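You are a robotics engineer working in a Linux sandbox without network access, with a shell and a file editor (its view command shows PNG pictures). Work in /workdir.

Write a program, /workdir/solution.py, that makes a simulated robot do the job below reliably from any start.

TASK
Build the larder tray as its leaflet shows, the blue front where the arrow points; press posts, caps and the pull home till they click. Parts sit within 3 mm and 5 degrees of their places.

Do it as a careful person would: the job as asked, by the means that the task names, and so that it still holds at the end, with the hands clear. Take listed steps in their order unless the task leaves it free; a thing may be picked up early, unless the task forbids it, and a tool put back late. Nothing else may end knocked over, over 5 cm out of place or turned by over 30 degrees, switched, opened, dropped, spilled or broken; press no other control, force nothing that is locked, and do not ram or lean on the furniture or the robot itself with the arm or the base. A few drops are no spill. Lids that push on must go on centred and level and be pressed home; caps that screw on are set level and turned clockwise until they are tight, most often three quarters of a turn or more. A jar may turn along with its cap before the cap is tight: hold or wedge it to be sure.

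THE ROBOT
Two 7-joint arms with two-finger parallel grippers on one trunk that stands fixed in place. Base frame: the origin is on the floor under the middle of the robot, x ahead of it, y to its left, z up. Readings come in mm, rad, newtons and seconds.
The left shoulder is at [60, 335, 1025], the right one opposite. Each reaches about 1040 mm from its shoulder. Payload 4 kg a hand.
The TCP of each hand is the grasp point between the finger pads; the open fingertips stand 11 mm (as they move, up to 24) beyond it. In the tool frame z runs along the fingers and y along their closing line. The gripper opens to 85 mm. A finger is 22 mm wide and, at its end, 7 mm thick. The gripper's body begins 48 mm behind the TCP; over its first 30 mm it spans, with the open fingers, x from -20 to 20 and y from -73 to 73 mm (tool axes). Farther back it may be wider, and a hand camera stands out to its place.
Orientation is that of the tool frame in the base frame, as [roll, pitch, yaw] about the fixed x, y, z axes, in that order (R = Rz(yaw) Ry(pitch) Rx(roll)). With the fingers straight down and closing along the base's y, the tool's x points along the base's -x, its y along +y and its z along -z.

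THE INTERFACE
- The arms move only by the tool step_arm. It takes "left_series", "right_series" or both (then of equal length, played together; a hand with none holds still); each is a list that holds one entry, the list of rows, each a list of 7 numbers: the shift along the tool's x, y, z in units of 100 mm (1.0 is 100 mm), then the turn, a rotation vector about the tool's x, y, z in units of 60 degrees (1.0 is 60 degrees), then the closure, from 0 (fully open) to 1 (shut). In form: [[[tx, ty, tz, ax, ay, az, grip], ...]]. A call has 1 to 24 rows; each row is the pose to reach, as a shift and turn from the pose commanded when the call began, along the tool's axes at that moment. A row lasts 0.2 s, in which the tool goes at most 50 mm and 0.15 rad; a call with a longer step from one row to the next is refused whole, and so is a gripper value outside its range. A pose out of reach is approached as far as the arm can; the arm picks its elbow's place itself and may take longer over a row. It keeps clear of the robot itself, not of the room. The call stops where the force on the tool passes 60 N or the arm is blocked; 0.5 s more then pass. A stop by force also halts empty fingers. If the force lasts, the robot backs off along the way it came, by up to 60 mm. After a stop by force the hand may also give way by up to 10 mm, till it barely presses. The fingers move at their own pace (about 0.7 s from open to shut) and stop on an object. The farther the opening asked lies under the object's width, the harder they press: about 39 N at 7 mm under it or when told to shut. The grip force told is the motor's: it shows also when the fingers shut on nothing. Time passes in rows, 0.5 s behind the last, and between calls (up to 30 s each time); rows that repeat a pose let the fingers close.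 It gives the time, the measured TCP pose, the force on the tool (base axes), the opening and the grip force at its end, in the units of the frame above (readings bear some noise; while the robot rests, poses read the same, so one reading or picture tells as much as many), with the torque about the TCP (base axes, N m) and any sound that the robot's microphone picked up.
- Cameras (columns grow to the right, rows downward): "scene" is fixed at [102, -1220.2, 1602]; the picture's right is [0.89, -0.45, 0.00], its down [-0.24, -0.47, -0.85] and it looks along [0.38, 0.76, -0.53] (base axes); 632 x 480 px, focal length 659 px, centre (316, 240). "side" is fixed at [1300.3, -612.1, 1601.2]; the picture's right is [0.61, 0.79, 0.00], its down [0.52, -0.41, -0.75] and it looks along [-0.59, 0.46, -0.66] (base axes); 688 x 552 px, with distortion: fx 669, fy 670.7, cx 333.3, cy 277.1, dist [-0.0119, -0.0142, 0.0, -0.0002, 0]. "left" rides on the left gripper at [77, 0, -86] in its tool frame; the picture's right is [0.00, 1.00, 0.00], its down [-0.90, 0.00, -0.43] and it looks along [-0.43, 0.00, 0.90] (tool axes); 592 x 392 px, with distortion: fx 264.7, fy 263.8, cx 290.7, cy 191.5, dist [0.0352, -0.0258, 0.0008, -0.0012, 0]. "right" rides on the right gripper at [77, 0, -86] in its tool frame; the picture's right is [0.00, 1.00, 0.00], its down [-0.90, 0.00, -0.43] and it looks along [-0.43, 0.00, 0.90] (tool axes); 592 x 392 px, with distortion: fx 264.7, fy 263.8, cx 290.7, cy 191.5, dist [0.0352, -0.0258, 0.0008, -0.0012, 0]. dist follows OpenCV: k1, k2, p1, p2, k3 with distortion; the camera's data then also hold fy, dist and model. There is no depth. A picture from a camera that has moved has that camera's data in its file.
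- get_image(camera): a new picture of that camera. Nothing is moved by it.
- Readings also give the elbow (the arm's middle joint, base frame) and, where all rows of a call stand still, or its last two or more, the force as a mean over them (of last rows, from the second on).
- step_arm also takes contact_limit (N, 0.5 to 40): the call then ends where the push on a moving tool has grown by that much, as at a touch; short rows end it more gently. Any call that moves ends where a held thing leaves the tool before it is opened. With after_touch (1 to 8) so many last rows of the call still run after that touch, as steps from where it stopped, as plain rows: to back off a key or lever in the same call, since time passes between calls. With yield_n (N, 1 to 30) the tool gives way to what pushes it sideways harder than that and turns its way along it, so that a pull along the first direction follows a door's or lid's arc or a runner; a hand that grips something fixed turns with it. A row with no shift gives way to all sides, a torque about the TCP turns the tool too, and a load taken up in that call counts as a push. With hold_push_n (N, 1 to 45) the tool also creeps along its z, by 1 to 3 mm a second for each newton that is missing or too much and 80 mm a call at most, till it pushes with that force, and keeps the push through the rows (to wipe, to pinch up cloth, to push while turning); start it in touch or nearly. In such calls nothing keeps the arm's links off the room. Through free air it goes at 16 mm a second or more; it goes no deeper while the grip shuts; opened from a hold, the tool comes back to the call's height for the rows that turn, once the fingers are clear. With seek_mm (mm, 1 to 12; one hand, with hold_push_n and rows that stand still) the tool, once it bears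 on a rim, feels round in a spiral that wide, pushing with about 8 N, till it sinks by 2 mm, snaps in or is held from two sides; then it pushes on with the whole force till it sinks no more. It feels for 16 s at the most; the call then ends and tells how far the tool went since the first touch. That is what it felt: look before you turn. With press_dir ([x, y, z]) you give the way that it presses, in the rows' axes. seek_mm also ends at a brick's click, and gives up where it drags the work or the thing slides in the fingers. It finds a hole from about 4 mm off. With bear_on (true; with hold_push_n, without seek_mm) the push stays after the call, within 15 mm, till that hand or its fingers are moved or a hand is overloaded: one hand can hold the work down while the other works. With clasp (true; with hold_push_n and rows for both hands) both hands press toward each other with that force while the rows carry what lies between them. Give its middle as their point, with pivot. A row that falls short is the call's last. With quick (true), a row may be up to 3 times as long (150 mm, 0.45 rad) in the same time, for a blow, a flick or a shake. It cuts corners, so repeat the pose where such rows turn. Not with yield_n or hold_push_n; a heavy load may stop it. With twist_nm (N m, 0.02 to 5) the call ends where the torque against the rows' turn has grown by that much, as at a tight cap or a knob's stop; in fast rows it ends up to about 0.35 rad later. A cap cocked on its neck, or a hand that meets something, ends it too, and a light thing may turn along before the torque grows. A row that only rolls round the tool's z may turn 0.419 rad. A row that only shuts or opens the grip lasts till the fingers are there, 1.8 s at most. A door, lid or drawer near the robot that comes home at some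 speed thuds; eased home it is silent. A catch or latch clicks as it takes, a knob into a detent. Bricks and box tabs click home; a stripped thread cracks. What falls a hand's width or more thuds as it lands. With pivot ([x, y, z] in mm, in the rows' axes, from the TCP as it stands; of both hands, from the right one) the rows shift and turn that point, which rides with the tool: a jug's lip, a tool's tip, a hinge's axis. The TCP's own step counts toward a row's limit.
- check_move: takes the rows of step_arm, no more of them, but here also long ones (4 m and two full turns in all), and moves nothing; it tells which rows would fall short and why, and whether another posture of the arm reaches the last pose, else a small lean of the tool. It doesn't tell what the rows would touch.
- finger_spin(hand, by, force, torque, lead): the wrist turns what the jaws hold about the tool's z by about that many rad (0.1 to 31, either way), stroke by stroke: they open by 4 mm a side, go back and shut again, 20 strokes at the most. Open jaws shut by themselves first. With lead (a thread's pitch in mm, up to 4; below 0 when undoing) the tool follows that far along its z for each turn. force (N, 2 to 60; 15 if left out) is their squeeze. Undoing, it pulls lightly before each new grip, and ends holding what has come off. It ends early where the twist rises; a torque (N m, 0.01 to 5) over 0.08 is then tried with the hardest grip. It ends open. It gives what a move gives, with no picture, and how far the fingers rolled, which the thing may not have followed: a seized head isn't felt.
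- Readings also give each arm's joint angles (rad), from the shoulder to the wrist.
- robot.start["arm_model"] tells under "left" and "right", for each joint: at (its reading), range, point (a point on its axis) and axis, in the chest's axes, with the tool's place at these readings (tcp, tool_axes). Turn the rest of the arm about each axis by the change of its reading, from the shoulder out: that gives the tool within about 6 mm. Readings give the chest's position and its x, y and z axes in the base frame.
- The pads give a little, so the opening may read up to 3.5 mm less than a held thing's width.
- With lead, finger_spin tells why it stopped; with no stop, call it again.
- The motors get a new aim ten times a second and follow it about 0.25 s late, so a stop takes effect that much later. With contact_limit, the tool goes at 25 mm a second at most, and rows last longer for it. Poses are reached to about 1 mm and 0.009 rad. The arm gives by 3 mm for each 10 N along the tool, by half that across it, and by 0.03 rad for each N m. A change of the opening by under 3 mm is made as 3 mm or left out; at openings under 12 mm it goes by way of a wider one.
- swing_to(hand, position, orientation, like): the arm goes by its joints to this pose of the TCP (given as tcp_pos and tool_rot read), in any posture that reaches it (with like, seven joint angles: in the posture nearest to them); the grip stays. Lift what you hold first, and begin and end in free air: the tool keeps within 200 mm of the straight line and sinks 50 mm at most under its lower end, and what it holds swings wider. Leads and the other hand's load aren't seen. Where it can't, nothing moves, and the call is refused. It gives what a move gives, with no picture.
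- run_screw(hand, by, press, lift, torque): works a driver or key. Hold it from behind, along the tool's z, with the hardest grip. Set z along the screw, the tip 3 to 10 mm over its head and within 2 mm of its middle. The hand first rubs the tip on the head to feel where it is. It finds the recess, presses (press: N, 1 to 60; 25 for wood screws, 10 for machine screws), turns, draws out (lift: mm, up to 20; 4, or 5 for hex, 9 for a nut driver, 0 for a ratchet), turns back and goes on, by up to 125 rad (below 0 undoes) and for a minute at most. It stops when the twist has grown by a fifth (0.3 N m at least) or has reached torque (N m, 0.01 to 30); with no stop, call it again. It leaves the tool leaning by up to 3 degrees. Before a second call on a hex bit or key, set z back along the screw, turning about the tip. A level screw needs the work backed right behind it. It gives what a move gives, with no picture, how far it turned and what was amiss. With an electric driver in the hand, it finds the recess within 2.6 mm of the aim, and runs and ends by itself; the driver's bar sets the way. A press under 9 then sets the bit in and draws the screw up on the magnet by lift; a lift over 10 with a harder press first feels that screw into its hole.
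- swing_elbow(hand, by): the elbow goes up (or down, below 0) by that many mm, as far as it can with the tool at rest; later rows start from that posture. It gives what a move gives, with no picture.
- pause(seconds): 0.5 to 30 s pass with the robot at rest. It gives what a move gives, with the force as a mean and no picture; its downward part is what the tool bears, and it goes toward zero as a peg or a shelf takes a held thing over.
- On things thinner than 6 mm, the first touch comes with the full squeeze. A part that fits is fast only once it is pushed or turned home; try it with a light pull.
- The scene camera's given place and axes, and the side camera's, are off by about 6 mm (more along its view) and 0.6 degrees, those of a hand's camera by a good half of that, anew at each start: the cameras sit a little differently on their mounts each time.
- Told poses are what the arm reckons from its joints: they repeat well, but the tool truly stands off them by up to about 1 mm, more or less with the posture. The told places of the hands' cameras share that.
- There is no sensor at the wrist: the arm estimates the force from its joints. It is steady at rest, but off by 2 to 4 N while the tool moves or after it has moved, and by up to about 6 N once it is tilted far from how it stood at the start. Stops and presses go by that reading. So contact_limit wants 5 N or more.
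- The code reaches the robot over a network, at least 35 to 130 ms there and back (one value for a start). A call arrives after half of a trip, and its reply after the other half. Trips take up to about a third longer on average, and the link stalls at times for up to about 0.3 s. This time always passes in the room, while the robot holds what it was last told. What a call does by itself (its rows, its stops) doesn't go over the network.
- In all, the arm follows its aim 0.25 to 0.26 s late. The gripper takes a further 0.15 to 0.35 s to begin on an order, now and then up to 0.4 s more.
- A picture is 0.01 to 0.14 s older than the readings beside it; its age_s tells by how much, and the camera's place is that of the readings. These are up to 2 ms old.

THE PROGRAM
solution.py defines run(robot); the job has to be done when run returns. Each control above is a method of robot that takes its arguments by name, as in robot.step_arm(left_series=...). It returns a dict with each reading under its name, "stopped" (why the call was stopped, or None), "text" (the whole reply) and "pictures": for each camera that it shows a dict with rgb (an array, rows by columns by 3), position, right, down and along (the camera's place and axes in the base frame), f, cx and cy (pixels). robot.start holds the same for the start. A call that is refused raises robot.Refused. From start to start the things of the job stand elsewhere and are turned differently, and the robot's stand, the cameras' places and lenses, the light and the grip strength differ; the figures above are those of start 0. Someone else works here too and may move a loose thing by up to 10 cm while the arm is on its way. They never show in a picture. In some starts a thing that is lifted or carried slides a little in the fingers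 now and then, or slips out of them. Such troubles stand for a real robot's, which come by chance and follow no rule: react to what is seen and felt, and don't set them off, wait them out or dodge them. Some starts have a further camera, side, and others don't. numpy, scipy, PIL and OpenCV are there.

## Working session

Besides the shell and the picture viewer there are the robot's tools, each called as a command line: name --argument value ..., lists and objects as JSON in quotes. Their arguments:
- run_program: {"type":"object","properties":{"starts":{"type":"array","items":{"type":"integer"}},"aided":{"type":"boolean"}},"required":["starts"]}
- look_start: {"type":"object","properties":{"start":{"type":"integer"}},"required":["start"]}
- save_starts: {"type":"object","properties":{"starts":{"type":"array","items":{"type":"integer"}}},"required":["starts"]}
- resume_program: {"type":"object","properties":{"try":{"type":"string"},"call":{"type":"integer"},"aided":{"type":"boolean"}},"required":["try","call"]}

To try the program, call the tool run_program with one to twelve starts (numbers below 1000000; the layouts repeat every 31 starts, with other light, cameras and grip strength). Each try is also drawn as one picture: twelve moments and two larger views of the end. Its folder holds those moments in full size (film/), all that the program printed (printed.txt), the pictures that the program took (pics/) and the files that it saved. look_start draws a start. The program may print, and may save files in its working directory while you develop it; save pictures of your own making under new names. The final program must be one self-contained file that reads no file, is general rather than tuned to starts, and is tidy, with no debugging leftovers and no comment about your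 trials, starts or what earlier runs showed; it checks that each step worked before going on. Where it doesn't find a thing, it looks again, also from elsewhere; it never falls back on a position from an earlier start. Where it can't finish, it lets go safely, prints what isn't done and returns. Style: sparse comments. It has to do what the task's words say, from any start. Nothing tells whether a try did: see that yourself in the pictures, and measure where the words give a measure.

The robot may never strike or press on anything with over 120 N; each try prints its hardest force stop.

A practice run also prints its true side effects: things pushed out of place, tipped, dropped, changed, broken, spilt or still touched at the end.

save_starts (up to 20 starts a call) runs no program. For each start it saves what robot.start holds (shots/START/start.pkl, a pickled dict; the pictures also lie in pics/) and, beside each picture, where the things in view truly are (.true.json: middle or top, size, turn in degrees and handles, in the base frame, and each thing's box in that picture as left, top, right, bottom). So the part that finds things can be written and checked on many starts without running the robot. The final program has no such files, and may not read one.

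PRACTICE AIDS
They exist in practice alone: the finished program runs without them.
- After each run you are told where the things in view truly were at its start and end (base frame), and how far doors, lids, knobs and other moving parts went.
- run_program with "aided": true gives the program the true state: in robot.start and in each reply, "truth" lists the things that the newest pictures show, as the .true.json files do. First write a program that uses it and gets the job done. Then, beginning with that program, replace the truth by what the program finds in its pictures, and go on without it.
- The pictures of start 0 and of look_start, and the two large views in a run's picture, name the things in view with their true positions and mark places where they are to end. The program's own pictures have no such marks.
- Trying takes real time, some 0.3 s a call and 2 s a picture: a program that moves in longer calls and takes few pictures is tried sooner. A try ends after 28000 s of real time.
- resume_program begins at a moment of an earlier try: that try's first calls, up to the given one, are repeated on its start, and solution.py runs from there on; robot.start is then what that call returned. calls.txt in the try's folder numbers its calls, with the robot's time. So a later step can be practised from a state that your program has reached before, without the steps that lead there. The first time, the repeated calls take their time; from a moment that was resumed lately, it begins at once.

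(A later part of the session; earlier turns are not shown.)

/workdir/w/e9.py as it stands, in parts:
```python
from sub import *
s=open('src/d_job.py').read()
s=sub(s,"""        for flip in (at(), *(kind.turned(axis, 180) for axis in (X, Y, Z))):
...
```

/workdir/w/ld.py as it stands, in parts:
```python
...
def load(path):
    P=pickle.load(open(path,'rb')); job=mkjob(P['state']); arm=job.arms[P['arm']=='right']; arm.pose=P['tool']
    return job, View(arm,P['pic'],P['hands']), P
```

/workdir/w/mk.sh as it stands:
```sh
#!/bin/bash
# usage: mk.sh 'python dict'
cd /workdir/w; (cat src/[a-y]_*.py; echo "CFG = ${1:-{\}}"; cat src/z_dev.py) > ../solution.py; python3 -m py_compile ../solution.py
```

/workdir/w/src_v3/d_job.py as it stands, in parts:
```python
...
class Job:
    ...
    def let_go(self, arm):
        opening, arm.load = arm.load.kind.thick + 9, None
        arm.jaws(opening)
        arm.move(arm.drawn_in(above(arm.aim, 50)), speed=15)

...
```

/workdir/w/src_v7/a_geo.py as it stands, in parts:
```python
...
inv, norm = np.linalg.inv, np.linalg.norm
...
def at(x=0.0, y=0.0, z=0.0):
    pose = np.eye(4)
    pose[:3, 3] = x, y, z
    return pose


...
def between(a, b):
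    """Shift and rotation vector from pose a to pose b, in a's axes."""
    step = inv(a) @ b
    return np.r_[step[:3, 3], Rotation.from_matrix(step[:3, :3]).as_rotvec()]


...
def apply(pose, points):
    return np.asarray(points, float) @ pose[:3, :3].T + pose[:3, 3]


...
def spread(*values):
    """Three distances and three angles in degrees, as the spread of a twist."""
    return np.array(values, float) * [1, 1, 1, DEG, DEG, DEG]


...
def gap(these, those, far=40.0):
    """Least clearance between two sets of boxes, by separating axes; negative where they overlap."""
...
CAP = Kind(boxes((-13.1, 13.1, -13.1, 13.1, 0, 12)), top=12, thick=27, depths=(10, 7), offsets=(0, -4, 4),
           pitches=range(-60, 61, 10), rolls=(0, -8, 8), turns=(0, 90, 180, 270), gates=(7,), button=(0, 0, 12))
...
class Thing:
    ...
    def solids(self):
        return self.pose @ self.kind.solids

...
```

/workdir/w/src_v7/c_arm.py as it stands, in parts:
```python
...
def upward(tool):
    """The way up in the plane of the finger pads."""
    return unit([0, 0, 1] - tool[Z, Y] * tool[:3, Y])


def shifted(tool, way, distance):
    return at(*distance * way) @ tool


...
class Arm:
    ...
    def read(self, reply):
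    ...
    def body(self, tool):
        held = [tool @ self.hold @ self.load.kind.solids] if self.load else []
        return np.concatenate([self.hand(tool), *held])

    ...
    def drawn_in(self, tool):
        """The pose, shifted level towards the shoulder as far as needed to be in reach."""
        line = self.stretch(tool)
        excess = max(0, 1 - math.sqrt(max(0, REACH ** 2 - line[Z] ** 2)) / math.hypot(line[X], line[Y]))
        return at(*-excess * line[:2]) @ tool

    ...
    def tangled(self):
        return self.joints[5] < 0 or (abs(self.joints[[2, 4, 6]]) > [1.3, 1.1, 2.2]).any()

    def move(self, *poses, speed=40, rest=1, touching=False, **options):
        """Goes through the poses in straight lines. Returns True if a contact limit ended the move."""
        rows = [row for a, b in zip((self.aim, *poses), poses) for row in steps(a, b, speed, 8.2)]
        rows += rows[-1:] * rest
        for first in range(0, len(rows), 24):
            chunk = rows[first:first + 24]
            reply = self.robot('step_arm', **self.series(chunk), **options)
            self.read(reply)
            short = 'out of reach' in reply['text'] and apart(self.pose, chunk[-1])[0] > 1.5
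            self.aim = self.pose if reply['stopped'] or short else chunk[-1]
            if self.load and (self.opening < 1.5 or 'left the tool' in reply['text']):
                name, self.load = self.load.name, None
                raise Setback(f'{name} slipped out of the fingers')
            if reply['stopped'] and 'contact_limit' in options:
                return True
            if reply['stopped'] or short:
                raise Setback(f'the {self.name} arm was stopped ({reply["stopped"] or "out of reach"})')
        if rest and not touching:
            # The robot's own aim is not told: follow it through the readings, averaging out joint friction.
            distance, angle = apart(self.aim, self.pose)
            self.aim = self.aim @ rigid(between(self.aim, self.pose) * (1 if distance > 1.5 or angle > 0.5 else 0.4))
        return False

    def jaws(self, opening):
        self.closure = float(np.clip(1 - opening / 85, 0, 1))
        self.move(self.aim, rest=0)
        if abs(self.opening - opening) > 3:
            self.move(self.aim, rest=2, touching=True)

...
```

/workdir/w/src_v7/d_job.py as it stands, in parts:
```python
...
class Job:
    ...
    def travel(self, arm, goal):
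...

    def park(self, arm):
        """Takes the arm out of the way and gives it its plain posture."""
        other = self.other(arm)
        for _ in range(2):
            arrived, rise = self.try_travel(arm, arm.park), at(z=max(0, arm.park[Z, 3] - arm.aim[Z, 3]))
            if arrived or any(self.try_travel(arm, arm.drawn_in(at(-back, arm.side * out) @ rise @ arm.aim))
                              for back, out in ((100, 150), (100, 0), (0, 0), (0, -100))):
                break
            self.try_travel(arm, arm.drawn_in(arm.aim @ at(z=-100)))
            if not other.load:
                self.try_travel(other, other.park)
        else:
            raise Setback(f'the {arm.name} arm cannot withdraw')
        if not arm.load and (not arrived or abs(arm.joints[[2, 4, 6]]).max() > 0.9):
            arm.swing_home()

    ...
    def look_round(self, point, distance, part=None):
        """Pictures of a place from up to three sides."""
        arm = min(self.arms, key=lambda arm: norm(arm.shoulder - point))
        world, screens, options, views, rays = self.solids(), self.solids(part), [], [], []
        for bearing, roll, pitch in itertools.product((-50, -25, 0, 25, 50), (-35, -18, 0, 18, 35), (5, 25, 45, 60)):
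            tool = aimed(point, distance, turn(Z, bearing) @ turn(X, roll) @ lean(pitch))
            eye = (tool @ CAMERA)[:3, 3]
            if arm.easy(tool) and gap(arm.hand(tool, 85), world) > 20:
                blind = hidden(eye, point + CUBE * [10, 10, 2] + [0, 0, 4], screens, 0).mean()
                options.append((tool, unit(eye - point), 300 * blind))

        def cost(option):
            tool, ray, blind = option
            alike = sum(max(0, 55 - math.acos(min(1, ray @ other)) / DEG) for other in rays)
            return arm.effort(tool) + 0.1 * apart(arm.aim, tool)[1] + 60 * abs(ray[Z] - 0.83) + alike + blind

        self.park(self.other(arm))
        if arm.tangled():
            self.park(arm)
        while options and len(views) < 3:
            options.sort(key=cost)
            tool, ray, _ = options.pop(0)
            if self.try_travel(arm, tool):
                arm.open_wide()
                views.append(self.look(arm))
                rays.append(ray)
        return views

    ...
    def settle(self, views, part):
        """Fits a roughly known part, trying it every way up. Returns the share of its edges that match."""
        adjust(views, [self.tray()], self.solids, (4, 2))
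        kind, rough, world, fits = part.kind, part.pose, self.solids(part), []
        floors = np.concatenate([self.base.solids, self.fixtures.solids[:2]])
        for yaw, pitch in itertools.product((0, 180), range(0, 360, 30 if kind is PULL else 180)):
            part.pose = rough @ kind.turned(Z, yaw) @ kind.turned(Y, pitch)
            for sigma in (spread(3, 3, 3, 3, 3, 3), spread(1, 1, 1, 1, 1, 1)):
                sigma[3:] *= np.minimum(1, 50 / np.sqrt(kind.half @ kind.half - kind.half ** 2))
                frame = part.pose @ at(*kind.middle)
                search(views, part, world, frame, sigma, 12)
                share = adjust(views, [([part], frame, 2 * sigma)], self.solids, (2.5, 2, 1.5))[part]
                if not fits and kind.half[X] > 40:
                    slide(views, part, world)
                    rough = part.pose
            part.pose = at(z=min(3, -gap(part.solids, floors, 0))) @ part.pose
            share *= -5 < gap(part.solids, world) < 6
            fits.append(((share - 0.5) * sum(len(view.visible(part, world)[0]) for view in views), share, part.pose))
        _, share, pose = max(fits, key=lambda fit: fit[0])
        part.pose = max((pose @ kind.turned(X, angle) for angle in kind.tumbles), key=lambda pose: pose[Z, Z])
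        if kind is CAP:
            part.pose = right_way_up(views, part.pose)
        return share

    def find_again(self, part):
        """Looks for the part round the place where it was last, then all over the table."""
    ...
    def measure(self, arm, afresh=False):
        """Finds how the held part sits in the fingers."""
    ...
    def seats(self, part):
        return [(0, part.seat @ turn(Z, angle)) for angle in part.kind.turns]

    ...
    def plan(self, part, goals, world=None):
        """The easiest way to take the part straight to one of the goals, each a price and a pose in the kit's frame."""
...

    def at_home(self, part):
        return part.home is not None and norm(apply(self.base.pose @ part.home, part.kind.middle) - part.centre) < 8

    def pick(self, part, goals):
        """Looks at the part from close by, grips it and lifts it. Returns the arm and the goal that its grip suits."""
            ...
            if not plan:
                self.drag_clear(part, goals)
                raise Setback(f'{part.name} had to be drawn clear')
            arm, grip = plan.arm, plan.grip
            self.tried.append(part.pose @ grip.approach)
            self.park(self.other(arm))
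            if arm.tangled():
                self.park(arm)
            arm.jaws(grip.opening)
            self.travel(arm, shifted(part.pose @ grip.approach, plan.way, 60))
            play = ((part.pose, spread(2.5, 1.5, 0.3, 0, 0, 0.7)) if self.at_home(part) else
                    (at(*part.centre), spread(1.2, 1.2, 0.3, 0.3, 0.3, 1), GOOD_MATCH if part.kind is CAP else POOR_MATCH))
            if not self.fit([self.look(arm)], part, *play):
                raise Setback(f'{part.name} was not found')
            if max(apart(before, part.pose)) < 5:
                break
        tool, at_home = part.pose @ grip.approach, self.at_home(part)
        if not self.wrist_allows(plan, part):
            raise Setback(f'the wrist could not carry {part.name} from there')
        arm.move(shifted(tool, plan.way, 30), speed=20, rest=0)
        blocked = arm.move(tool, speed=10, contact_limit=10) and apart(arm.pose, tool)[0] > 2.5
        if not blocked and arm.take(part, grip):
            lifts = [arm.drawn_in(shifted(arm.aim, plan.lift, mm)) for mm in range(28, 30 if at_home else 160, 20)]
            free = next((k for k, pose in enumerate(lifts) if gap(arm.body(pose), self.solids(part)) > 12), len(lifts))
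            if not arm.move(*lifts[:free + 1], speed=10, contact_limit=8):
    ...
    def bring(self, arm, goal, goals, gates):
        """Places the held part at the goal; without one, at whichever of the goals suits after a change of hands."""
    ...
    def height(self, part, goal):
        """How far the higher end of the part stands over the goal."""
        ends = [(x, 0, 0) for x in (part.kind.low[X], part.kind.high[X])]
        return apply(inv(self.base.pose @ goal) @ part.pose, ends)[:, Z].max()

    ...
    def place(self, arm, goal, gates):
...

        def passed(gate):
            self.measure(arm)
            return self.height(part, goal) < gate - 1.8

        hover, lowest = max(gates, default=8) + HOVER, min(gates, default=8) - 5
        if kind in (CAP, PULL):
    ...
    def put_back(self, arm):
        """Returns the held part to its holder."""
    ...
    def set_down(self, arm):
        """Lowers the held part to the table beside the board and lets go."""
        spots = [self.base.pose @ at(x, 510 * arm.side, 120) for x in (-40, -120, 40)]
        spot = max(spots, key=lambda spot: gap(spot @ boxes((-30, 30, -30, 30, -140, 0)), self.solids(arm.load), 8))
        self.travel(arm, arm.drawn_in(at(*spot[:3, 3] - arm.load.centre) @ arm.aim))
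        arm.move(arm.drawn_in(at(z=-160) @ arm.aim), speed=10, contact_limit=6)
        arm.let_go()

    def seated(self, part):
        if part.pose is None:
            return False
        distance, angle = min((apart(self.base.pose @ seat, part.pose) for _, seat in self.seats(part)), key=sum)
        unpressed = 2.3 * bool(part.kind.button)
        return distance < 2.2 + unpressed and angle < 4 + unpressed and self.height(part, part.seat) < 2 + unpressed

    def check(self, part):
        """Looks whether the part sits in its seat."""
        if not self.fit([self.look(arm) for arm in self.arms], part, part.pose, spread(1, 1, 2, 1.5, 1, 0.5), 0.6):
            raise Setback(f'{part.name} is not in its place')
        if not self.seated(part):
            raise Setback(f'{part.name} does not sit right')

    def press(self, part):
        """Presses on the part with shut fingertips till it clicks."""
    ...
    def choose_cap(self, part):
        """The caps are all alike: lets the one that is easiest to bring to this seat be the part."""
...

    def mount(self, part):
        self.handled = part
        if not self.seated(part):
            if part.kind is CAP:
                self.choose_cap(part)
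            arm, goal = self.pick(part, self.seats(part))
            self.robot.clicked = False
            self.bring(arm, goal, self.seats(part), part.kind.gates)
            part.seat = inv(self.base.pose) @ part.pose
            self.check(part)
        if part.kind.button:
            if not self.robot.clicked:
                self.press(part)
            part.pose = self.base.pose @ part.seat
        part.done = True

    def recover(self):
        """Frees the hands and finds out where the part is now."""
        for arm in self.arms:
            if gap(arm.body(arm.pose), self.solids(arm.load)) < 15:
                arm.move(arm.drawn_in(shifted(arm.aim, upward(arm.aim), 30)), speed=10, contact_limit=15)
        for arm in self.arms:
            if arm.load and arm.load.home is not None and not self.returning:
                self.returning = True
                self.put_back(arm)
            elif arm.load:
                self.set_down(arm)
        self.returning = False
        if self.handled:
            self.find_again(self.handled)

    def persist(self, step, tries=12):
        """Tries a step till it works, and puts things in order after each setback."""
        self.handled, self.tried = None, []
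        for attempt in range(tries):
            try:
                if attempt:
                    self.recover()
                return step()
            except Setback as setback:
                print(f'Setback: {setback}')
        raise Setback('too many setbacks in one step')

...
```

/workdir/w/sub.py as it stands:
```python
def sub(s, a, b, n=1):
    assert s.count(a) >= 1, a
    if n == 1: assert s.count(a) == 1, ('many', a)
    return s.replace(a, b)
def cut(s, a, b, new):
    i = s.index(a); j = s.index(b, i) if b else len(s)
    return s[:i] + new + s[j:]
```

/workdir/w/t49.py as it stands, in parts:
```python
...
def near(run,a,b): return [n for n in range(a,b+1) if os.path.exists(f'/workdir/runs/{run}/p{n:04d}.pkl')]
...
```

```bash
cd /workdir; awk '$1>=96 && $1<=166' runs/035_start2003/moves.txt | sed -E 's/ f \[[^]]*\]//; s/ w [0-9.]+ [0-9.-]+//; s/step_arm //' | cut -c1-170; grep -n "check" runs/035_start2003/log.txt | head -5 | cut -c1-250
```

```text
96 145.0 l 4 p [625.6, -218.7, 878.2] q [ 0.52  1.24 -0.62  0.45  0.26  1.23  0.86] e [ 407  138 1167] 
98 148.3 l 13 p [802.3, 169.3, 876.3] q [ 0.24  0.95 -0.03  1.    0.19  0.79 -0.36] e [ 392  253 1271] 
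100 155.1 r 20 p [694.6, 170.5, 857.2] q [ 1.48  1.53  1.29  1.23 -0.17  0.27 -1.34] e [ 108   88 1036] 
103 157.3 l 2 p [802.0, 168.9, 875.6] q [ 0.25  0.94 -0.02  1.03  0.2   0.75 -0.38] e [ 389  251 1274] 
104 158.7 l 4 p [801.6, 169.6, 863.1] q [ 0.25  0.95 -0.02  1.04  0.2   0.72 -0.38] e [ 392  250 1270] 
105 160.6 l 6 p [801.7, 169.4, 856.3] q [ 0.25  0.96 -0.02  1.04  0.2   0.72 -0.38] e [ 394  250 1267] 
108 163.3 l 5 p [803.4, 170.1, 853.9] q [ 0.24  0.98 -0.03  0.98  0.18  0.79 -0.36] e [ 402  252 1258] 
109 164.5 l 1 p [803.5, 170.1, 854.1] q [ 0.24  0.99 -0.04  0.96  0.18  0.81 -0.35] e [ 403  252 1256] 
110 166.0 l 5 p [803.3, 168.9, 905.0] q [ 0.24  0.94 -0.04  0.89  0.17  0.93 -0.33] e [ 392  255 1272] 
113 167.8 l 1 p [803.4, 169.0, 904.2] q [ 0.24  0.94 -0.04  0.89  0.17  0.93 -0.33] e [ 392  255 1272] 
115 169.2 l 4 p [804.4, 170.4, 922.9] q [ 0.24  0.91 -0.04  0.93  0.18  0.9  -0.34] e [ 383  256 1284] 
116 170.6 l 4 p [804.1, 170.3, 899.3] q [ 0.24  0.93 -0.03  0.96  0.18  0.84 -0.35] e [ 388  255 1278] 
117 172.1 l 5 p [804.8, 170.1, 896.8] q [ 0.24  0.93 -0.03  0.97  0.18  0.83 -0.35] e [ 388  255 1278] 
118 173.5 l 4 p [804.4, 170.2, 896.8] q [ 0.24  0.93 -0.03  0.98  0.18  0.82 -0.35] e [ 387  256 1278] 
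119 174.8 l 4 p [803.6, 170.1, 896.9] q [ 0.24  0.93 -0.03  0.97  0.17  0.83 -0.34] e [ 388  256 1278] 
120 176.2 l 4 p [803.8, 169.9, 896.9] q [ 0.24  0.93 -0.03  0.97  0.18  0.83 -0.34] e [ 388  255 1278] 
121 177.5 l 4 p [804.3, 170.0, 895.7] q [ 0.24  0.93 -0.03  0.98  0.17  0.81 -0.34] e [ 388  256 1278] heard: snap
122 179.3 l 6 p [803.5, 170.2, 938.0] q [ 0.24  0.89 -0.04  0.91  0.16  0.92 -0.32] e [ 379  259 1290] 
124 182.8 l 14 p [479.4, 489.7, 1044.3] q [-0.64  0.1  -0.14  1.87 -0.27  0.81  0.65] e [  88  358 1444] 
125 184.1 r 1 p [694.4, 170.4, 857.5] q [ 1.48  1.53  1.29  1.23 -0.17  0.27 -1.34] e [ 108   88 1037] 
127 188.2 r 14 p [623.7, -279.9, 908.6] q [ 0.36  0.89  0.95  1.31  2.14 -1.5  -0.93] e [ 371 -222 1288] 
130 189.7 r 2 p [625.0, -279.3, 878.0] q [ 0.36  0.92  0.93  1.33  2.12 -1.46 -0.89] e [ 380 -219 1274] 
131 191.6 r 5 p [625.1, -279.2, 848.5] q [ 0.35  0.96  0.91  1.36  2.09 -1.41 -0.86] e [ 389 -218 1262] 
132 192.7 r 1 p [625.0, -279.2, 848.5] q [ 0.35  0.96  0.91  1.36  2.09 -1.41 -0.86] e [ 389 -218 1262] 
133 193.9 r 3 p [625.0, -279.2, 848.5] q [ 0.35  0.96  0.91  1.36  2.09 -1.41 -0.86] e [ 389 -218 1262] 
134 195.7 r 4 p [625.1, -278.6, 876.2] q [ 0.36  0.92  0.92  1.33  2.12 -1.45 -0.89] e [ 380 -220 1275] 
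136 199.9 r 17 p [803.0, -129.3, 876.2] q [ 0.67  1.31  1.51  0.8   1.76 -1.37 -3.  ] e [ 387  -87 1129] 
137 202.7 l 1 p [479.5, 489.7, 1044.3] q [-0.64  0.1  -0.14  1.87 -0.27  0.81  0.65] e [  89  358 1444] 
139 206.9 l 18 p [728.0, -52.5, 857.9] q [-0.24  1.46 -1.15  1.66  0.   -0.56  1.27] e [ 463  438 1077] 
142 209.2 r 2 p [802.8, -130.4, 874.6] q [ 0.67  1.31  1.5   0.8   1.75 -1.36 -3.  ] e [ 388  -87 1129] 
143 210.6 r 4 p [803.5, -129.5, 862.6] q [ 0.67  1.32  1.5   0.82  1.75 -1.34 -2.99] e [ 388  -85 1123] 
144 212.3 r 6 p [802.9, -130.2, 855.3] q [ 0.67  1.33  1.49  0.83  1.74 -1.33 -2.98] e [ 387  -83 1119] 
147 215.2 r 5 p [802.9, -130.2, 851.8] q [ 0.68  1.33  1.49  0.83  1.74 -1.33 -2.98] e [ 387  -82 1117] 
148 216.4 r 1 p [802.6, -130.0, 849.2] q [ 0.68  1.34  1.49  0.84  1.74 -1.32 -2.97] e [ 387  -81 1116] 
149 217.9 r 5 p [802.5, -129.9, 899.7] q [ 0.65  1.27  1.51  0.76  1.78 -1.4  -3.02] e [ 388  -94 1143] 
152 219.9 r 1 p [802.4, -129.9, 899.2] q [ 0.65  1.27  1.51  0.76  1.78 -1.4  -3.02] e [ 388  -94 1143] 
154 221.1 r 3 p [806.6, -130.2, 923.1] q [ 0.62  1.26  1.57  0.69  1.73 -1.46 -3.06] e [ 395 -105 1146] 
155 222.4 r 4 p [806.8, -130.3, 899.9] q [ 0.64  1.29  1.57  0.73  1.73 -1.42 -3.03] e [ 393  -97 1134] 
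156 224.0 r 5 p [805.9, -130.0, 897.3] q [ 0.64  1.3   1.56  0.72  1.73 -1.43 -3.03] e [ 394  -98 1133] 
157 225.3 r 4 p [806.3, -130.0, 897.3] q [ 0.63  1.29  1.56  0.71  1.73 -1.43 -3.04] e [ 395 -100 1133] 
158 226.7 r 4 p [805.8, -129.8, 897.3] q [ 0.64  1.29  1.55  0.73  1.73 -1.42 -3.03] e [ 393  -97 1134] 
159 228.0 r 4 p [806.6, -130.2, 896.2] q [ 0.63  1.29  1.55  0.72  1.74 -1.42 -3.04] e [ 395 -100 1134] heard: snap
160 229.8 r 7 p [806.2, -130.9, 931.6] q [ 0.61  1.28  1.68  0.66  1.64 -1.52 -3.06] e [ 399 -107 1138] right hand out of reach, approached as far as the arm can: row 6 (
162 234.2 l 18 p [480.4, 490.9, 1044.7] q [-0.65  0.1  -0.15  1.86 -0.27  0.81  0.65] e [  90  359 1444] 
164 237.8 r 15 p [480.5, -490.3, 1044.3] q [ 0.57  0.79  1.97  1.89  1.99 -1.58 -1.65] e [ 323 -178 1316] 
165 249.7 swing_to r 0 p [480.2, -490.1, 1044.3] q [-0.59  0.1  -0.1   1.86 -0.26  0.81  0.64] e [  90 -357 1444] 
```

```bash
cd /workdir/w; cat > e11.py <<'EOF'
from sub import *
s = open('src/d_job.py').read()
s = sub(s, '''    def park(self, arm):
        """Takes''', '''    def reach(self, arm, goal):
        """Travels with an empty hand, by way of the plain posture if the wrist is or gets tangled."""
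        if not arm.tangled():
            self.travel(arm, goal)
        if arm.tangled():
            self.park(arm)
            self.travel(arm, goal)

    def park(self, arm):
        """Takes''')
s = sub(s, '''            if arm.tangled():
                self.park(arm)
            arm.jaws(grip.opening)
            self.travel(arm, shifted(part.pose @ grip.approach, plan.way, 60))
            play = ((part.pose, spread(2.5, 1.5, 0.3, 0, 0, 0.7)) if self.at_home(part) else''',
'''            arm.jaws(grip.opening)
            self.reach(arm, shifted(part.pose @ grip.approach, plan.way, 60))
            play = ((part.pose, spread(2.5, 1.5, 0.3, 0, 0, 0.7)) if self.near(part, part.home) else''')
s = sub(s, '''    def at_home(self, part):
        return part.home is not None and norm(apply(self.base.pose @ part.home, part.kind.middle) - part.centre) < 8
''', '''    def near(self, part, place):
        return place is not None and norm(apply(self.base.pose @ place, part.kind.middle) - part.centre) < 8
''')
s = sub(s, "part.pose @ grip.approach, self.at_home(part)", "part.pose @ grip.approach, self.near(part, part.home)")
s = sub(s, '''            part.pose = at(z=min(3, -gap(part.solids, floors, 0))) @ part.pose
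            share *= -5 < gap(part.solids, world) < 6
''', '''            if not self.near(part, part.home) and not self.near(part, part.seat):    # there it reaches into holes
                part.pose = at(z=min(3, -gap(part.solids, floors, 0))) @ part.pose
                share *= -5 < gap(part.solids, world) < 6
''')
s = sub(s, '''        def passed(gate):
            self.measure(arm)
''', '''        def passed(gate):
            if self.fast(part):
                return True
            self.measure(arm)
''')
s = cut(s, '    def seated(self, part):', '    def check(self, part):', '''    def fast(self, part):
        return bool(part and part.kind.button) and self.robot.clicked

    def seated(self, part):
        if part.pose is None:
            return False
        unpressed, roll = (2.3, 1) if part.kind.button else (0, 2)
        errors = [between(self.base.pose @ seat, part.pose) / spread(1, 1, 1, roll, 1, 1) for _, seat in self.seats(part)]
        distance, angle = min(((norm(error[:3]), norm(error[3:])) for error in errors), key=sum)
        return distance < 2.2 + unpressed and angle < 4 + unpressed and self.height(part, part.seat) < 2 + unpressed

''')
s = cut(s, '    def mount(self, part):', '    def persist(self', '''    def mount(self, part):
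        self.handled = part
        if not self.fast(part) and not self.seated(part):
            if part.kind is CAP:
                self.choose_cap(part)
            self.bring(*self.pick(part, self.seats(part)), self.seats(part), part.kind.gates)
            part.seat = inv(self.base.pose) @ part.pose
            if not self.fast(part):
                self.check(part)
        if part.kind.button:
            if not self.fast(part):
                self.press(part)
            part.pose = self.base.pose @ part.seat
        part.done = True

    def recover(self):
        """Frees the hands and finds out where the part is now."""
        for arm in self.arms:
            if self.fast(arm.load):
                arm.let_go()
            elif gap(arm.body(arm.pose), self.solids(arm.load)) < 15:
                arm.move(arm.drawn_in(shifted(arm.aim, upward(arm.aim), 30)), speed=10, contact_limit=15)
        for arm in self.arms:
            if arm.load and arm.load.home is not None and not self.returning:
                self.returning = True
                self.put_back(arm)
            elif arm.load:
                self.set_down(arm)
        self.returning = False
        if self.handled and not self.fast(self.handled):
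            self.find_again(self.handled)

''')
s = sub(s, "        self.handled, self.tried = None, []\n        for attempt", "        self.handled, self.tried, self.robot.clicked = None, [], False\n        for attempt")
open('src/d_job.py', 'w').write(s)
EOF
python3 e11.py; grep -n "at_home" src/*.py t*.py | head; sed -n 1,149p src/a_geo.py; grep -h "heard" ../runs/03[0-5]*/moves.txt | sed -E 's/.*heard: //' | sort | uniq -c
```

```text
src/d_job.py:610:        tool, at_home = part.pose @ grip.approach, self.near(part, part.home)
src/d_job.py:616:            lifts = [arm.drawn_in(shifted(arm.aim, plan.lift, mm)) for mm in range(28, 30 if at_home else 160, 20)]
t37.py:16:        elif job.at_home(part): kind='home'; args=(part.pose,spread(2.5,1.5,.3,0,0,.7))
"""Builds the larder tray with two arms, guided by the hand cameras.

Lengths are mm, poses are 4x4 matrices. The kit's frame lies in the middle of the base plate's top,
with y along the arrow. A box is the affine image of the cube [-1, 1]^3.
"""
import copy
import functools
import itertools
import math
import re
from dataclasses import dataclass, replace

import cv2
import numpy as np
from scipy.spatial.transform import Rotation

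inv, norm = np.linalg.inv, np.linalg.norm
DEG = math.pi / 180
X, Y, Z = 0, 1, 2
SIGNS = (1, -1)
CUBE = np.array(list(itertools.product(SIGNS, repeat=3)), float)
CUBE_EDGES = np.array([(a, b) for a, b in itertools.combinations(CUBE, 2) if abs(a - b).sum() == 2])


class Setback(Exception):
    """A step did not go as planned."""


# ---------------------------------------------------------------- geometry

def at(x=0.0, y=0.0, z=0.0):
    pose = np.eye(4)
    pose[:3, 3] = x, y, z
    return pose


def turn(axis, degrees):
    pose, i, j = np.eye(4), (axis + 1) % 3, (axis + 2) % 3
    pose[i, i] = pose[j, j] = math.cos(degrees * DEG)
    pose[j, i] = math.sin(degrees * DEG)
    pose[i, j] = -pose[j, i]
    return pose


def rigid(twist):
    twist = np.array(twist, float)
    pose = np.tile(np.eye(4), twist.shape[:-1] + (1, 1))
    pose[..., :3, :3] = Rotation.from_rotvec(twist[..., 3:]).as_matrix()
    pose[..., :3, 3] = twist[..., :3]
    return pose


def between(a, b):
    """Shift and rotation vector from pose a to pose b, in a's axes."""
    step = inv(a) @ b
    return np.r_[step[:3, 3], Rotation.from_matrix(step[:3, :3]).as_rotvec()]


def apart(a, b):
    step = between(a, b)
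    return norm(step[:3]), norm(step[3:]) / DEG


def steps(a, b, mm, degrees):
    distance, angle = apart(a, b)
    count = max(1, math.ceil(distance / mm), math.ceil(angle / degrees))
    return list(a @ rigid(np.outer(np.arange(1, count + 1) / count, between(a, b))))


def about(frame, motion):
    return frame @ motion @ inv(frame)


def apply(pose, points):
    return np.asarray(points, float) @ pose[:3, :3].T + pose[:3, 3]


def unit(vector):
    return np.divide(vector, norm(vector))


def heading(pose):
    return math.atan2(pose[1, 0], pose[0, 0]) / DEG


def lean(pitch, yaw=0.0):
    """Tool pointing down and, by pitch, towards the bearing yaw, with its camera on top."""
    return turn(Z, yaw) @ turn(Y, -pitch) @ turn(X, 180)


def spread(*values):
    """Three distances and three angles in degrees, as the spread of a twist."""
    return np.array(values, float) * [1, 1, 1, DEG, DEG, DEG]


def boxes(*limits):
    """Boxes from (x0, x1, y0, y1, z0, z1)."""
    spans = np.array(limits, float).reshape(-1, 3, 2)
    return np.array([at(*s.mean(1)) @ np.diag([*abs(s[:, 1] - s[:, 0]) / 2, 1]) for s in spans])


def beam(a, b, half_width, half_depth):
    """Box from a to b; its width lies as nearly along x as it can."""
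    a, b = np.array(a, float), np.array(b, float)
    depth = np.cross(b - a, [1, 0, 1e-6])
    width = np.cross(depth, b - a)
    box = at(*(a + b) / 2)
    box[:3, :3] = np.c_[width / norm(width) * half_width, depth / norm(depth) * half_depth, (b - a) / 2]
    return box[None]


def gap(these, those, far=40.0):
    """Least clearance between two sets of boxes, by separating axes; negative where they overlap."""
    offset = those[None, :, :3, 3] - these[:, None, :3, 3]
    extent = abs(these[:, None, :3, :3]).sum(3) + abs(those[None, :, :3, :3]).sum(3)
    i, j = np.nonzero((abs(offset) - extent).max(2) < far)
    if not len(i):
        return far
    a, b = these[i, :3, :3].transpose(0, 2, 1), those[j, :3, :3].transpose(0, 2, 1)
    axes = np.concatenate([a, b, np.cross(a[:, :, None], b[:, None]).reshape(-1, 9, 3)], 1)
    axes /= np.maximum(norm(axes, axis=2, keepdims=True), 1e-9)
    widths = abs(axes @ np.concatenate([a, b], 1).transpose(0, 2, 1)).sum(2)
    gaps = np.where(widths > 1e-3, abs(axes @ offset[i, j, :, None])[..., 0] - widths, -np.inf)
    return min(far, gaps.max(1).min())


def entry(eye, points, solids, margin):
    """Share of the way from the eye to each point at which it first meets a box, grown by the margin."""
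    result = np.full(np.shape(points)[:-1], np.inf)
    for box, back in zip(solids, inv(solids)):
        size = 1 + margin / norm(box[:3, :3], axis=0)
        start = apply(back, eye)
        ray = apply(back, points) - start
        ray[abs(ray) < 1e-9] = 1e-9
        t0, t1 = (-size - start) / ray, (size - start) / ray
        enter, leave = np.minimum(t0, t1).max(-1), np.maximum(t0, t1).min(-1)
        result = np.where((enter < leave) & (leave > 0), np.minimum(result, enter), result)
    return result


def hidden(eye, points, solids, margin):
    return entry(eye, points, solids, margin) < 1


def within(points, solids):
    return np.any([abs(apply(back, points)).max(-1) < 1 for back in inv(solids)], 0)


def along(segments, spacing):
     35 snap
     11 thud
      1 thud, thud | stops so far: 3 | stopped in row 14 (left hand): the held thing left the tool; the commanded pose is now the measured one
```

```bash
cd /workdir; grep "==" runs/035_start2001/log.txt | tail -2; cp -r w/src w/src_v8; w/mk.sh '{"halt":6}'
```

```text
== cap 4 call 665 t=951.9 real=1214 robot=1099
== pull call 718 t=1021.7 real=1313 robot=1193
```

run_program --starts '[2003,2004]' --aided true

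```text
start 2003: the program ran to its end; ended at 1060 s after 768 calls; force stops 0; side effects: none; picture: runs/036_start2003/film.png
truly, at the start (base frame, mm): side pane middle [695.0, 440.0, 785.0], turned 0.0 degrees; gallery rail middle [695.0, 285.0, 770.0], turned 0.0 degrees; side pane middle [695.0, 390.0, 785.0], turned 0.0 degrees; gallery rail middle [695.0, 237.0, 770.0], turned 0.0 degrees; front panel middle [763.0, -398.0, 803.0], turned -90.0 degrees; back panel middle [763.0, -346.0, 803.0], turned -90.0 degrees; long divider middle [695.0, 338.0, 781.0], turned 0.0 degrees; cross divider middle [763.0, -294.0, 781.0], turned -90.0 degrees; cross divider middle [763.0, -242.0, 781.0], turned -90.0 degrees; corner post middle [625.0, -221.0, 811.0], turned -90.0 degrees; post cap middle [563.0, -60.0, 758.0], turned 127.0 degrees; corner post middle [625.0, -277.0, 811.0], turned -90.0 degrees; post cap middle [576.0, -335.0, 758.0], turned 28.0 degrees; corner post middle [625.0, -333.0, 811.0], turned -90.0 degrees; post cap middle [532.0, -163.0, 758.0], turned 114.0 degrees; corner post middle [625.0, -389.0, 811.0], turned -90.0 degrees
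truly, at the end (base frame, mm): side pane middle [624.0, 19.0, 797.0], turned -90.0 degrees; gallery rail middle [805.0, 19.0, 854.0], turned -90.0 degrees; side pane middle [805.0, 18.0, 797.0], turned -90.0 degrees; gallery rail middle [625.0, 19.0, 854.0], turned -90.0 degrees; front panel middle [714.0, 169.0, 815.0], turned -90.0 degrees; back panel middle [716.0, -130.0, 815.0], turned -90.0 degrees; long divider middle [715.0, 19.0, 788.0], turned -90.0 degrees; cross divider middle [714.0, 69.0, 788.0], turned -90.0 degrees; cross divider middle [715.0, -31.0, 788.0], turned -90.0 degrees; corner post middle [805.0, 169.0, 814.0], turned 1.0 degrees; post cap middle [805.0, -131.0, 870.0], turned 90.0 degrees; corner post middle [805.0, -131.0, 814.0], turned 180.0 degrees; post cap middle [625.0, 169.0, 870.0], turned 0.0 degrees; corner post middle [625.0, 169.0, 814.0], turned -89.0 degrees; post cap middle [625.0, -131.0, 870.0], turned 90.0 degrees; corner post middle [625.0, -131.0, 814.0], turned -89.0 degrees
  fit[103] t=160 post 1 q=0.65/0.97 moved[-0.36 -0.73  4.46 -0.32  0.23 -0.11] seat[-1.04 -1.29 26.53 -0.24  0.15 -0.29] true[ 0.17  0.03 -0.82] yaw 0.0 tilt 0
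  fit[475] t=671 front panel q=0.57/0.87 moved[-0.33 -0.12 -0.02  0.   -0.    0.11]  true[0.98 0.35 0.24] yaw -90.0 tilt 0
  fit[535] t=750 rail 1 q=0.86/0.88 moved[ 0.56  1.77 -0.18  4.9  -0.07  0.02] seat[ 0.95  1.78 -0.18  4.9  -0.07 -0.01] true[-0.66  0.24  0.41] yaw -90.0 tilt 0
  fit[563] t=790 rail 2 q=0.90/0.65 moved[-0.07  0.92 -0.25  3.24 -0.05 -0.06] seat[-0.17  0.77 -0.25  3.24 -0.05 -0.08] true[-0.86  0.05  0.47] yaw -90.0 tilt 0
  fit[742] t=1028 pull q=0.74/0.51 moved[-1.43  0.71 -0.88  0.08  3.35  0.19] seat[-0.02  0.36 27.98 -0.06  3.14  0.17] 
The tray is built.
end 768 1390

start 2004: the program ran to its end; ended at 1458 s after 911 calls; force stops 0; side effects: none; picture: runs/036_start2004/film.png
truly, at the start (base frame, mm): side pane middle [695.0, 340.0, 785.0], turned 0.0 degrees; gallery rail middle [695.0, 185.0, 770.0], turned 0.0 degrees; side pane middle [695.0, 290.0, 785.0], turned 0.0 degrees; gallery rail middle [695.0, 137.0, 770.0], turned 0.0 degrees; front panel middle [763.0, -498.0, 803.0], turned -90.0 degrees; back panel middle [763.0, -446.0, 803.0], turned -90.0 degrees; long divider middle [695.0, 238.0, 781.0], turned 0.0 degrees; cross divider middle [763.0, -394.0, 781.0], turned -90.0 degrees; cross divider middle [763.0, -342.0, 781.0], turned -90.0 degrees; corner post middle [625.0, -321.0, 811.0], turned -90.0 degrees; post cap middle [547.0, -277.0, 758.0], turned -136.0 degrees; corner post middle [625.0, -377.0, 811.0], turned -90.0 degrees; post cap middle [575.0, -168.0, 758.0], turned 75.0 degrees; corner post middle [625.0, -433.0, 811.0], turned -90.0 degrees; post cap middle [516.0, -152.0, 753.0], turned -90.0 degrees; corner post middle [625.0, -489.0, 811.0], turned -90.0 degrees
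truly, at the end (base frame, mm): side pane middle [624.0, -79.0, 797.0], turned -90.0 degrees; gallery rail middle [804.0, -79.0, 854.0], turned 90.0 degrees; side pane middle [805.0, -80.0, 797.0], turned 90.0 degrees; gallery rail middle [624.0, -80.0, 854.0], turned -90.0 degrees; front panel middle [715.0, 70.0, 815.0], turned -90.0 degrees; back panel middle [715.0, -230.0, 815.0], turned -90.0 degrees; long divider middle [715.0, -80.0, 788.0], turned 90.0 degrees; cross divider middle [714.0, -30.0, 788.0], turned -90.0 degrees; cross divider middle [714.0, -129.0, 788.0], turned -90.0 degrees; corner post middle [805.0, 70.0, 814.0], turned 0.0 degrees; post cap middle [804.0, -230.0, 870.0], turned -180.0 degrees; corner post middle [804.0, -230.0, 814.0], turned 0.0 degrees; post cap middle [805.0, 70.0, 870.0], turned 90.0 degrees; corner post middle [625.0, 70.0, 814.0], turned -90.0 degrees; post cap middle [624.0, -230.0, 870.0], turned -1.0 degrees; corner post middle [624.0, -230.0, 814.0], turned -90.0 degrees
   [263] heard: thud | stopped in row 7 (left hand): the held thing left the tool; the commanded pose is now the measured one
Setback: long divider slipped out of the fingers
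  settle[283] long divider 0.86 shares [0.72 0.86 0.72 0.86] odds 0.71 at [-22. 282.   9.] up [-0.01 -0.99  0.16] gap -1.1 moved 1 true[-0.24  0.54  1.27] yaw -1.0 tilt 81
  rescue long divider: left cost 19/15 w 50/60 roll 0 dir [-0.12 -0.15 -0.98] patch [-0. -0.  0.] strain [-73.  76.  12.] drag [ 0. -0.  0.] (29s)
  handed[309] to right w 6 cost 9 goal True
  fit[316] t=524 long divider q=0.90/0.87 moved[ 3.48  1.09 -6.01  1.   -4.09  0.02] seat[ 3.67  0.66 12.22  0.96 -3.98 -0.02] true[-0.39  1.12  0.64] yaw 90.0 tilt 4
   [386] stopped in row 4 (right hand): the held thing left the tool; the commanded pose is now the measured one
Setback: cross divider 2 slipped out of the fingers
  settle[406] cross divider 2 0.94 shares [0.94 0.81 0.94 0.81] odds 0.69 at [  48. -315.   13.] up [ 0. -0.  1.] gap -0.5 moved 3 true[0.41 0.87 1.  ] yaw -90.0 tilt 0
   [488] heard: thud | stopped in row 8 (left hand): the held thing left the tool; the commanded pose is now the measured one
Setback: side pane 2 slipped out of the fingers
  settle[510] side pane 2 0.88 shares [0.88 0.87 0.88 0.88] odds 0.92 at [-40. 308.   7.] up [-0.02 -1.    0.06] gap -1.5 moved 3 true[-0.43  1.45  1.71] yaw -17.0 tilt 86
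  rescue side pane 2: left cost 26/25 w 58/72 roll -0 dir [ 0.12 -0.11 -0.99] patch [32. -0.  0.] strain [-41.  41.   9.] drag [0. 0. 0.] (16s)
  handed[534] to right w 6 cost 3 goal True
  fit[585] t=978 back panel q=0.83/0.87 moved[ 0.65 -0.35 -6.55  0.12 -0.41  0.03] seat[ 0.88  0.14 84.08  0.3  -0.3  -0.01] true[0.88 2.24 0.73] yaw -91.0 tilt 1
  fit[883] t=1420 pull q=0.78/0.45 moved[ 1.06 -0.1   0.94 -0.09  4.45 -0.27] seat[ 0.78 -1.13 29.45 -0.26  4.66 -0.5 ] 
  fit[891] t=1428 pull q=0.65/0.47 moved[ 0.35 -0.02  0.76  0.09  4.37  0.06] seat[ 0.26 -0.16  9.74  0.24  3.94 -0.  ] 
The tray is built.
end 911 1896
```

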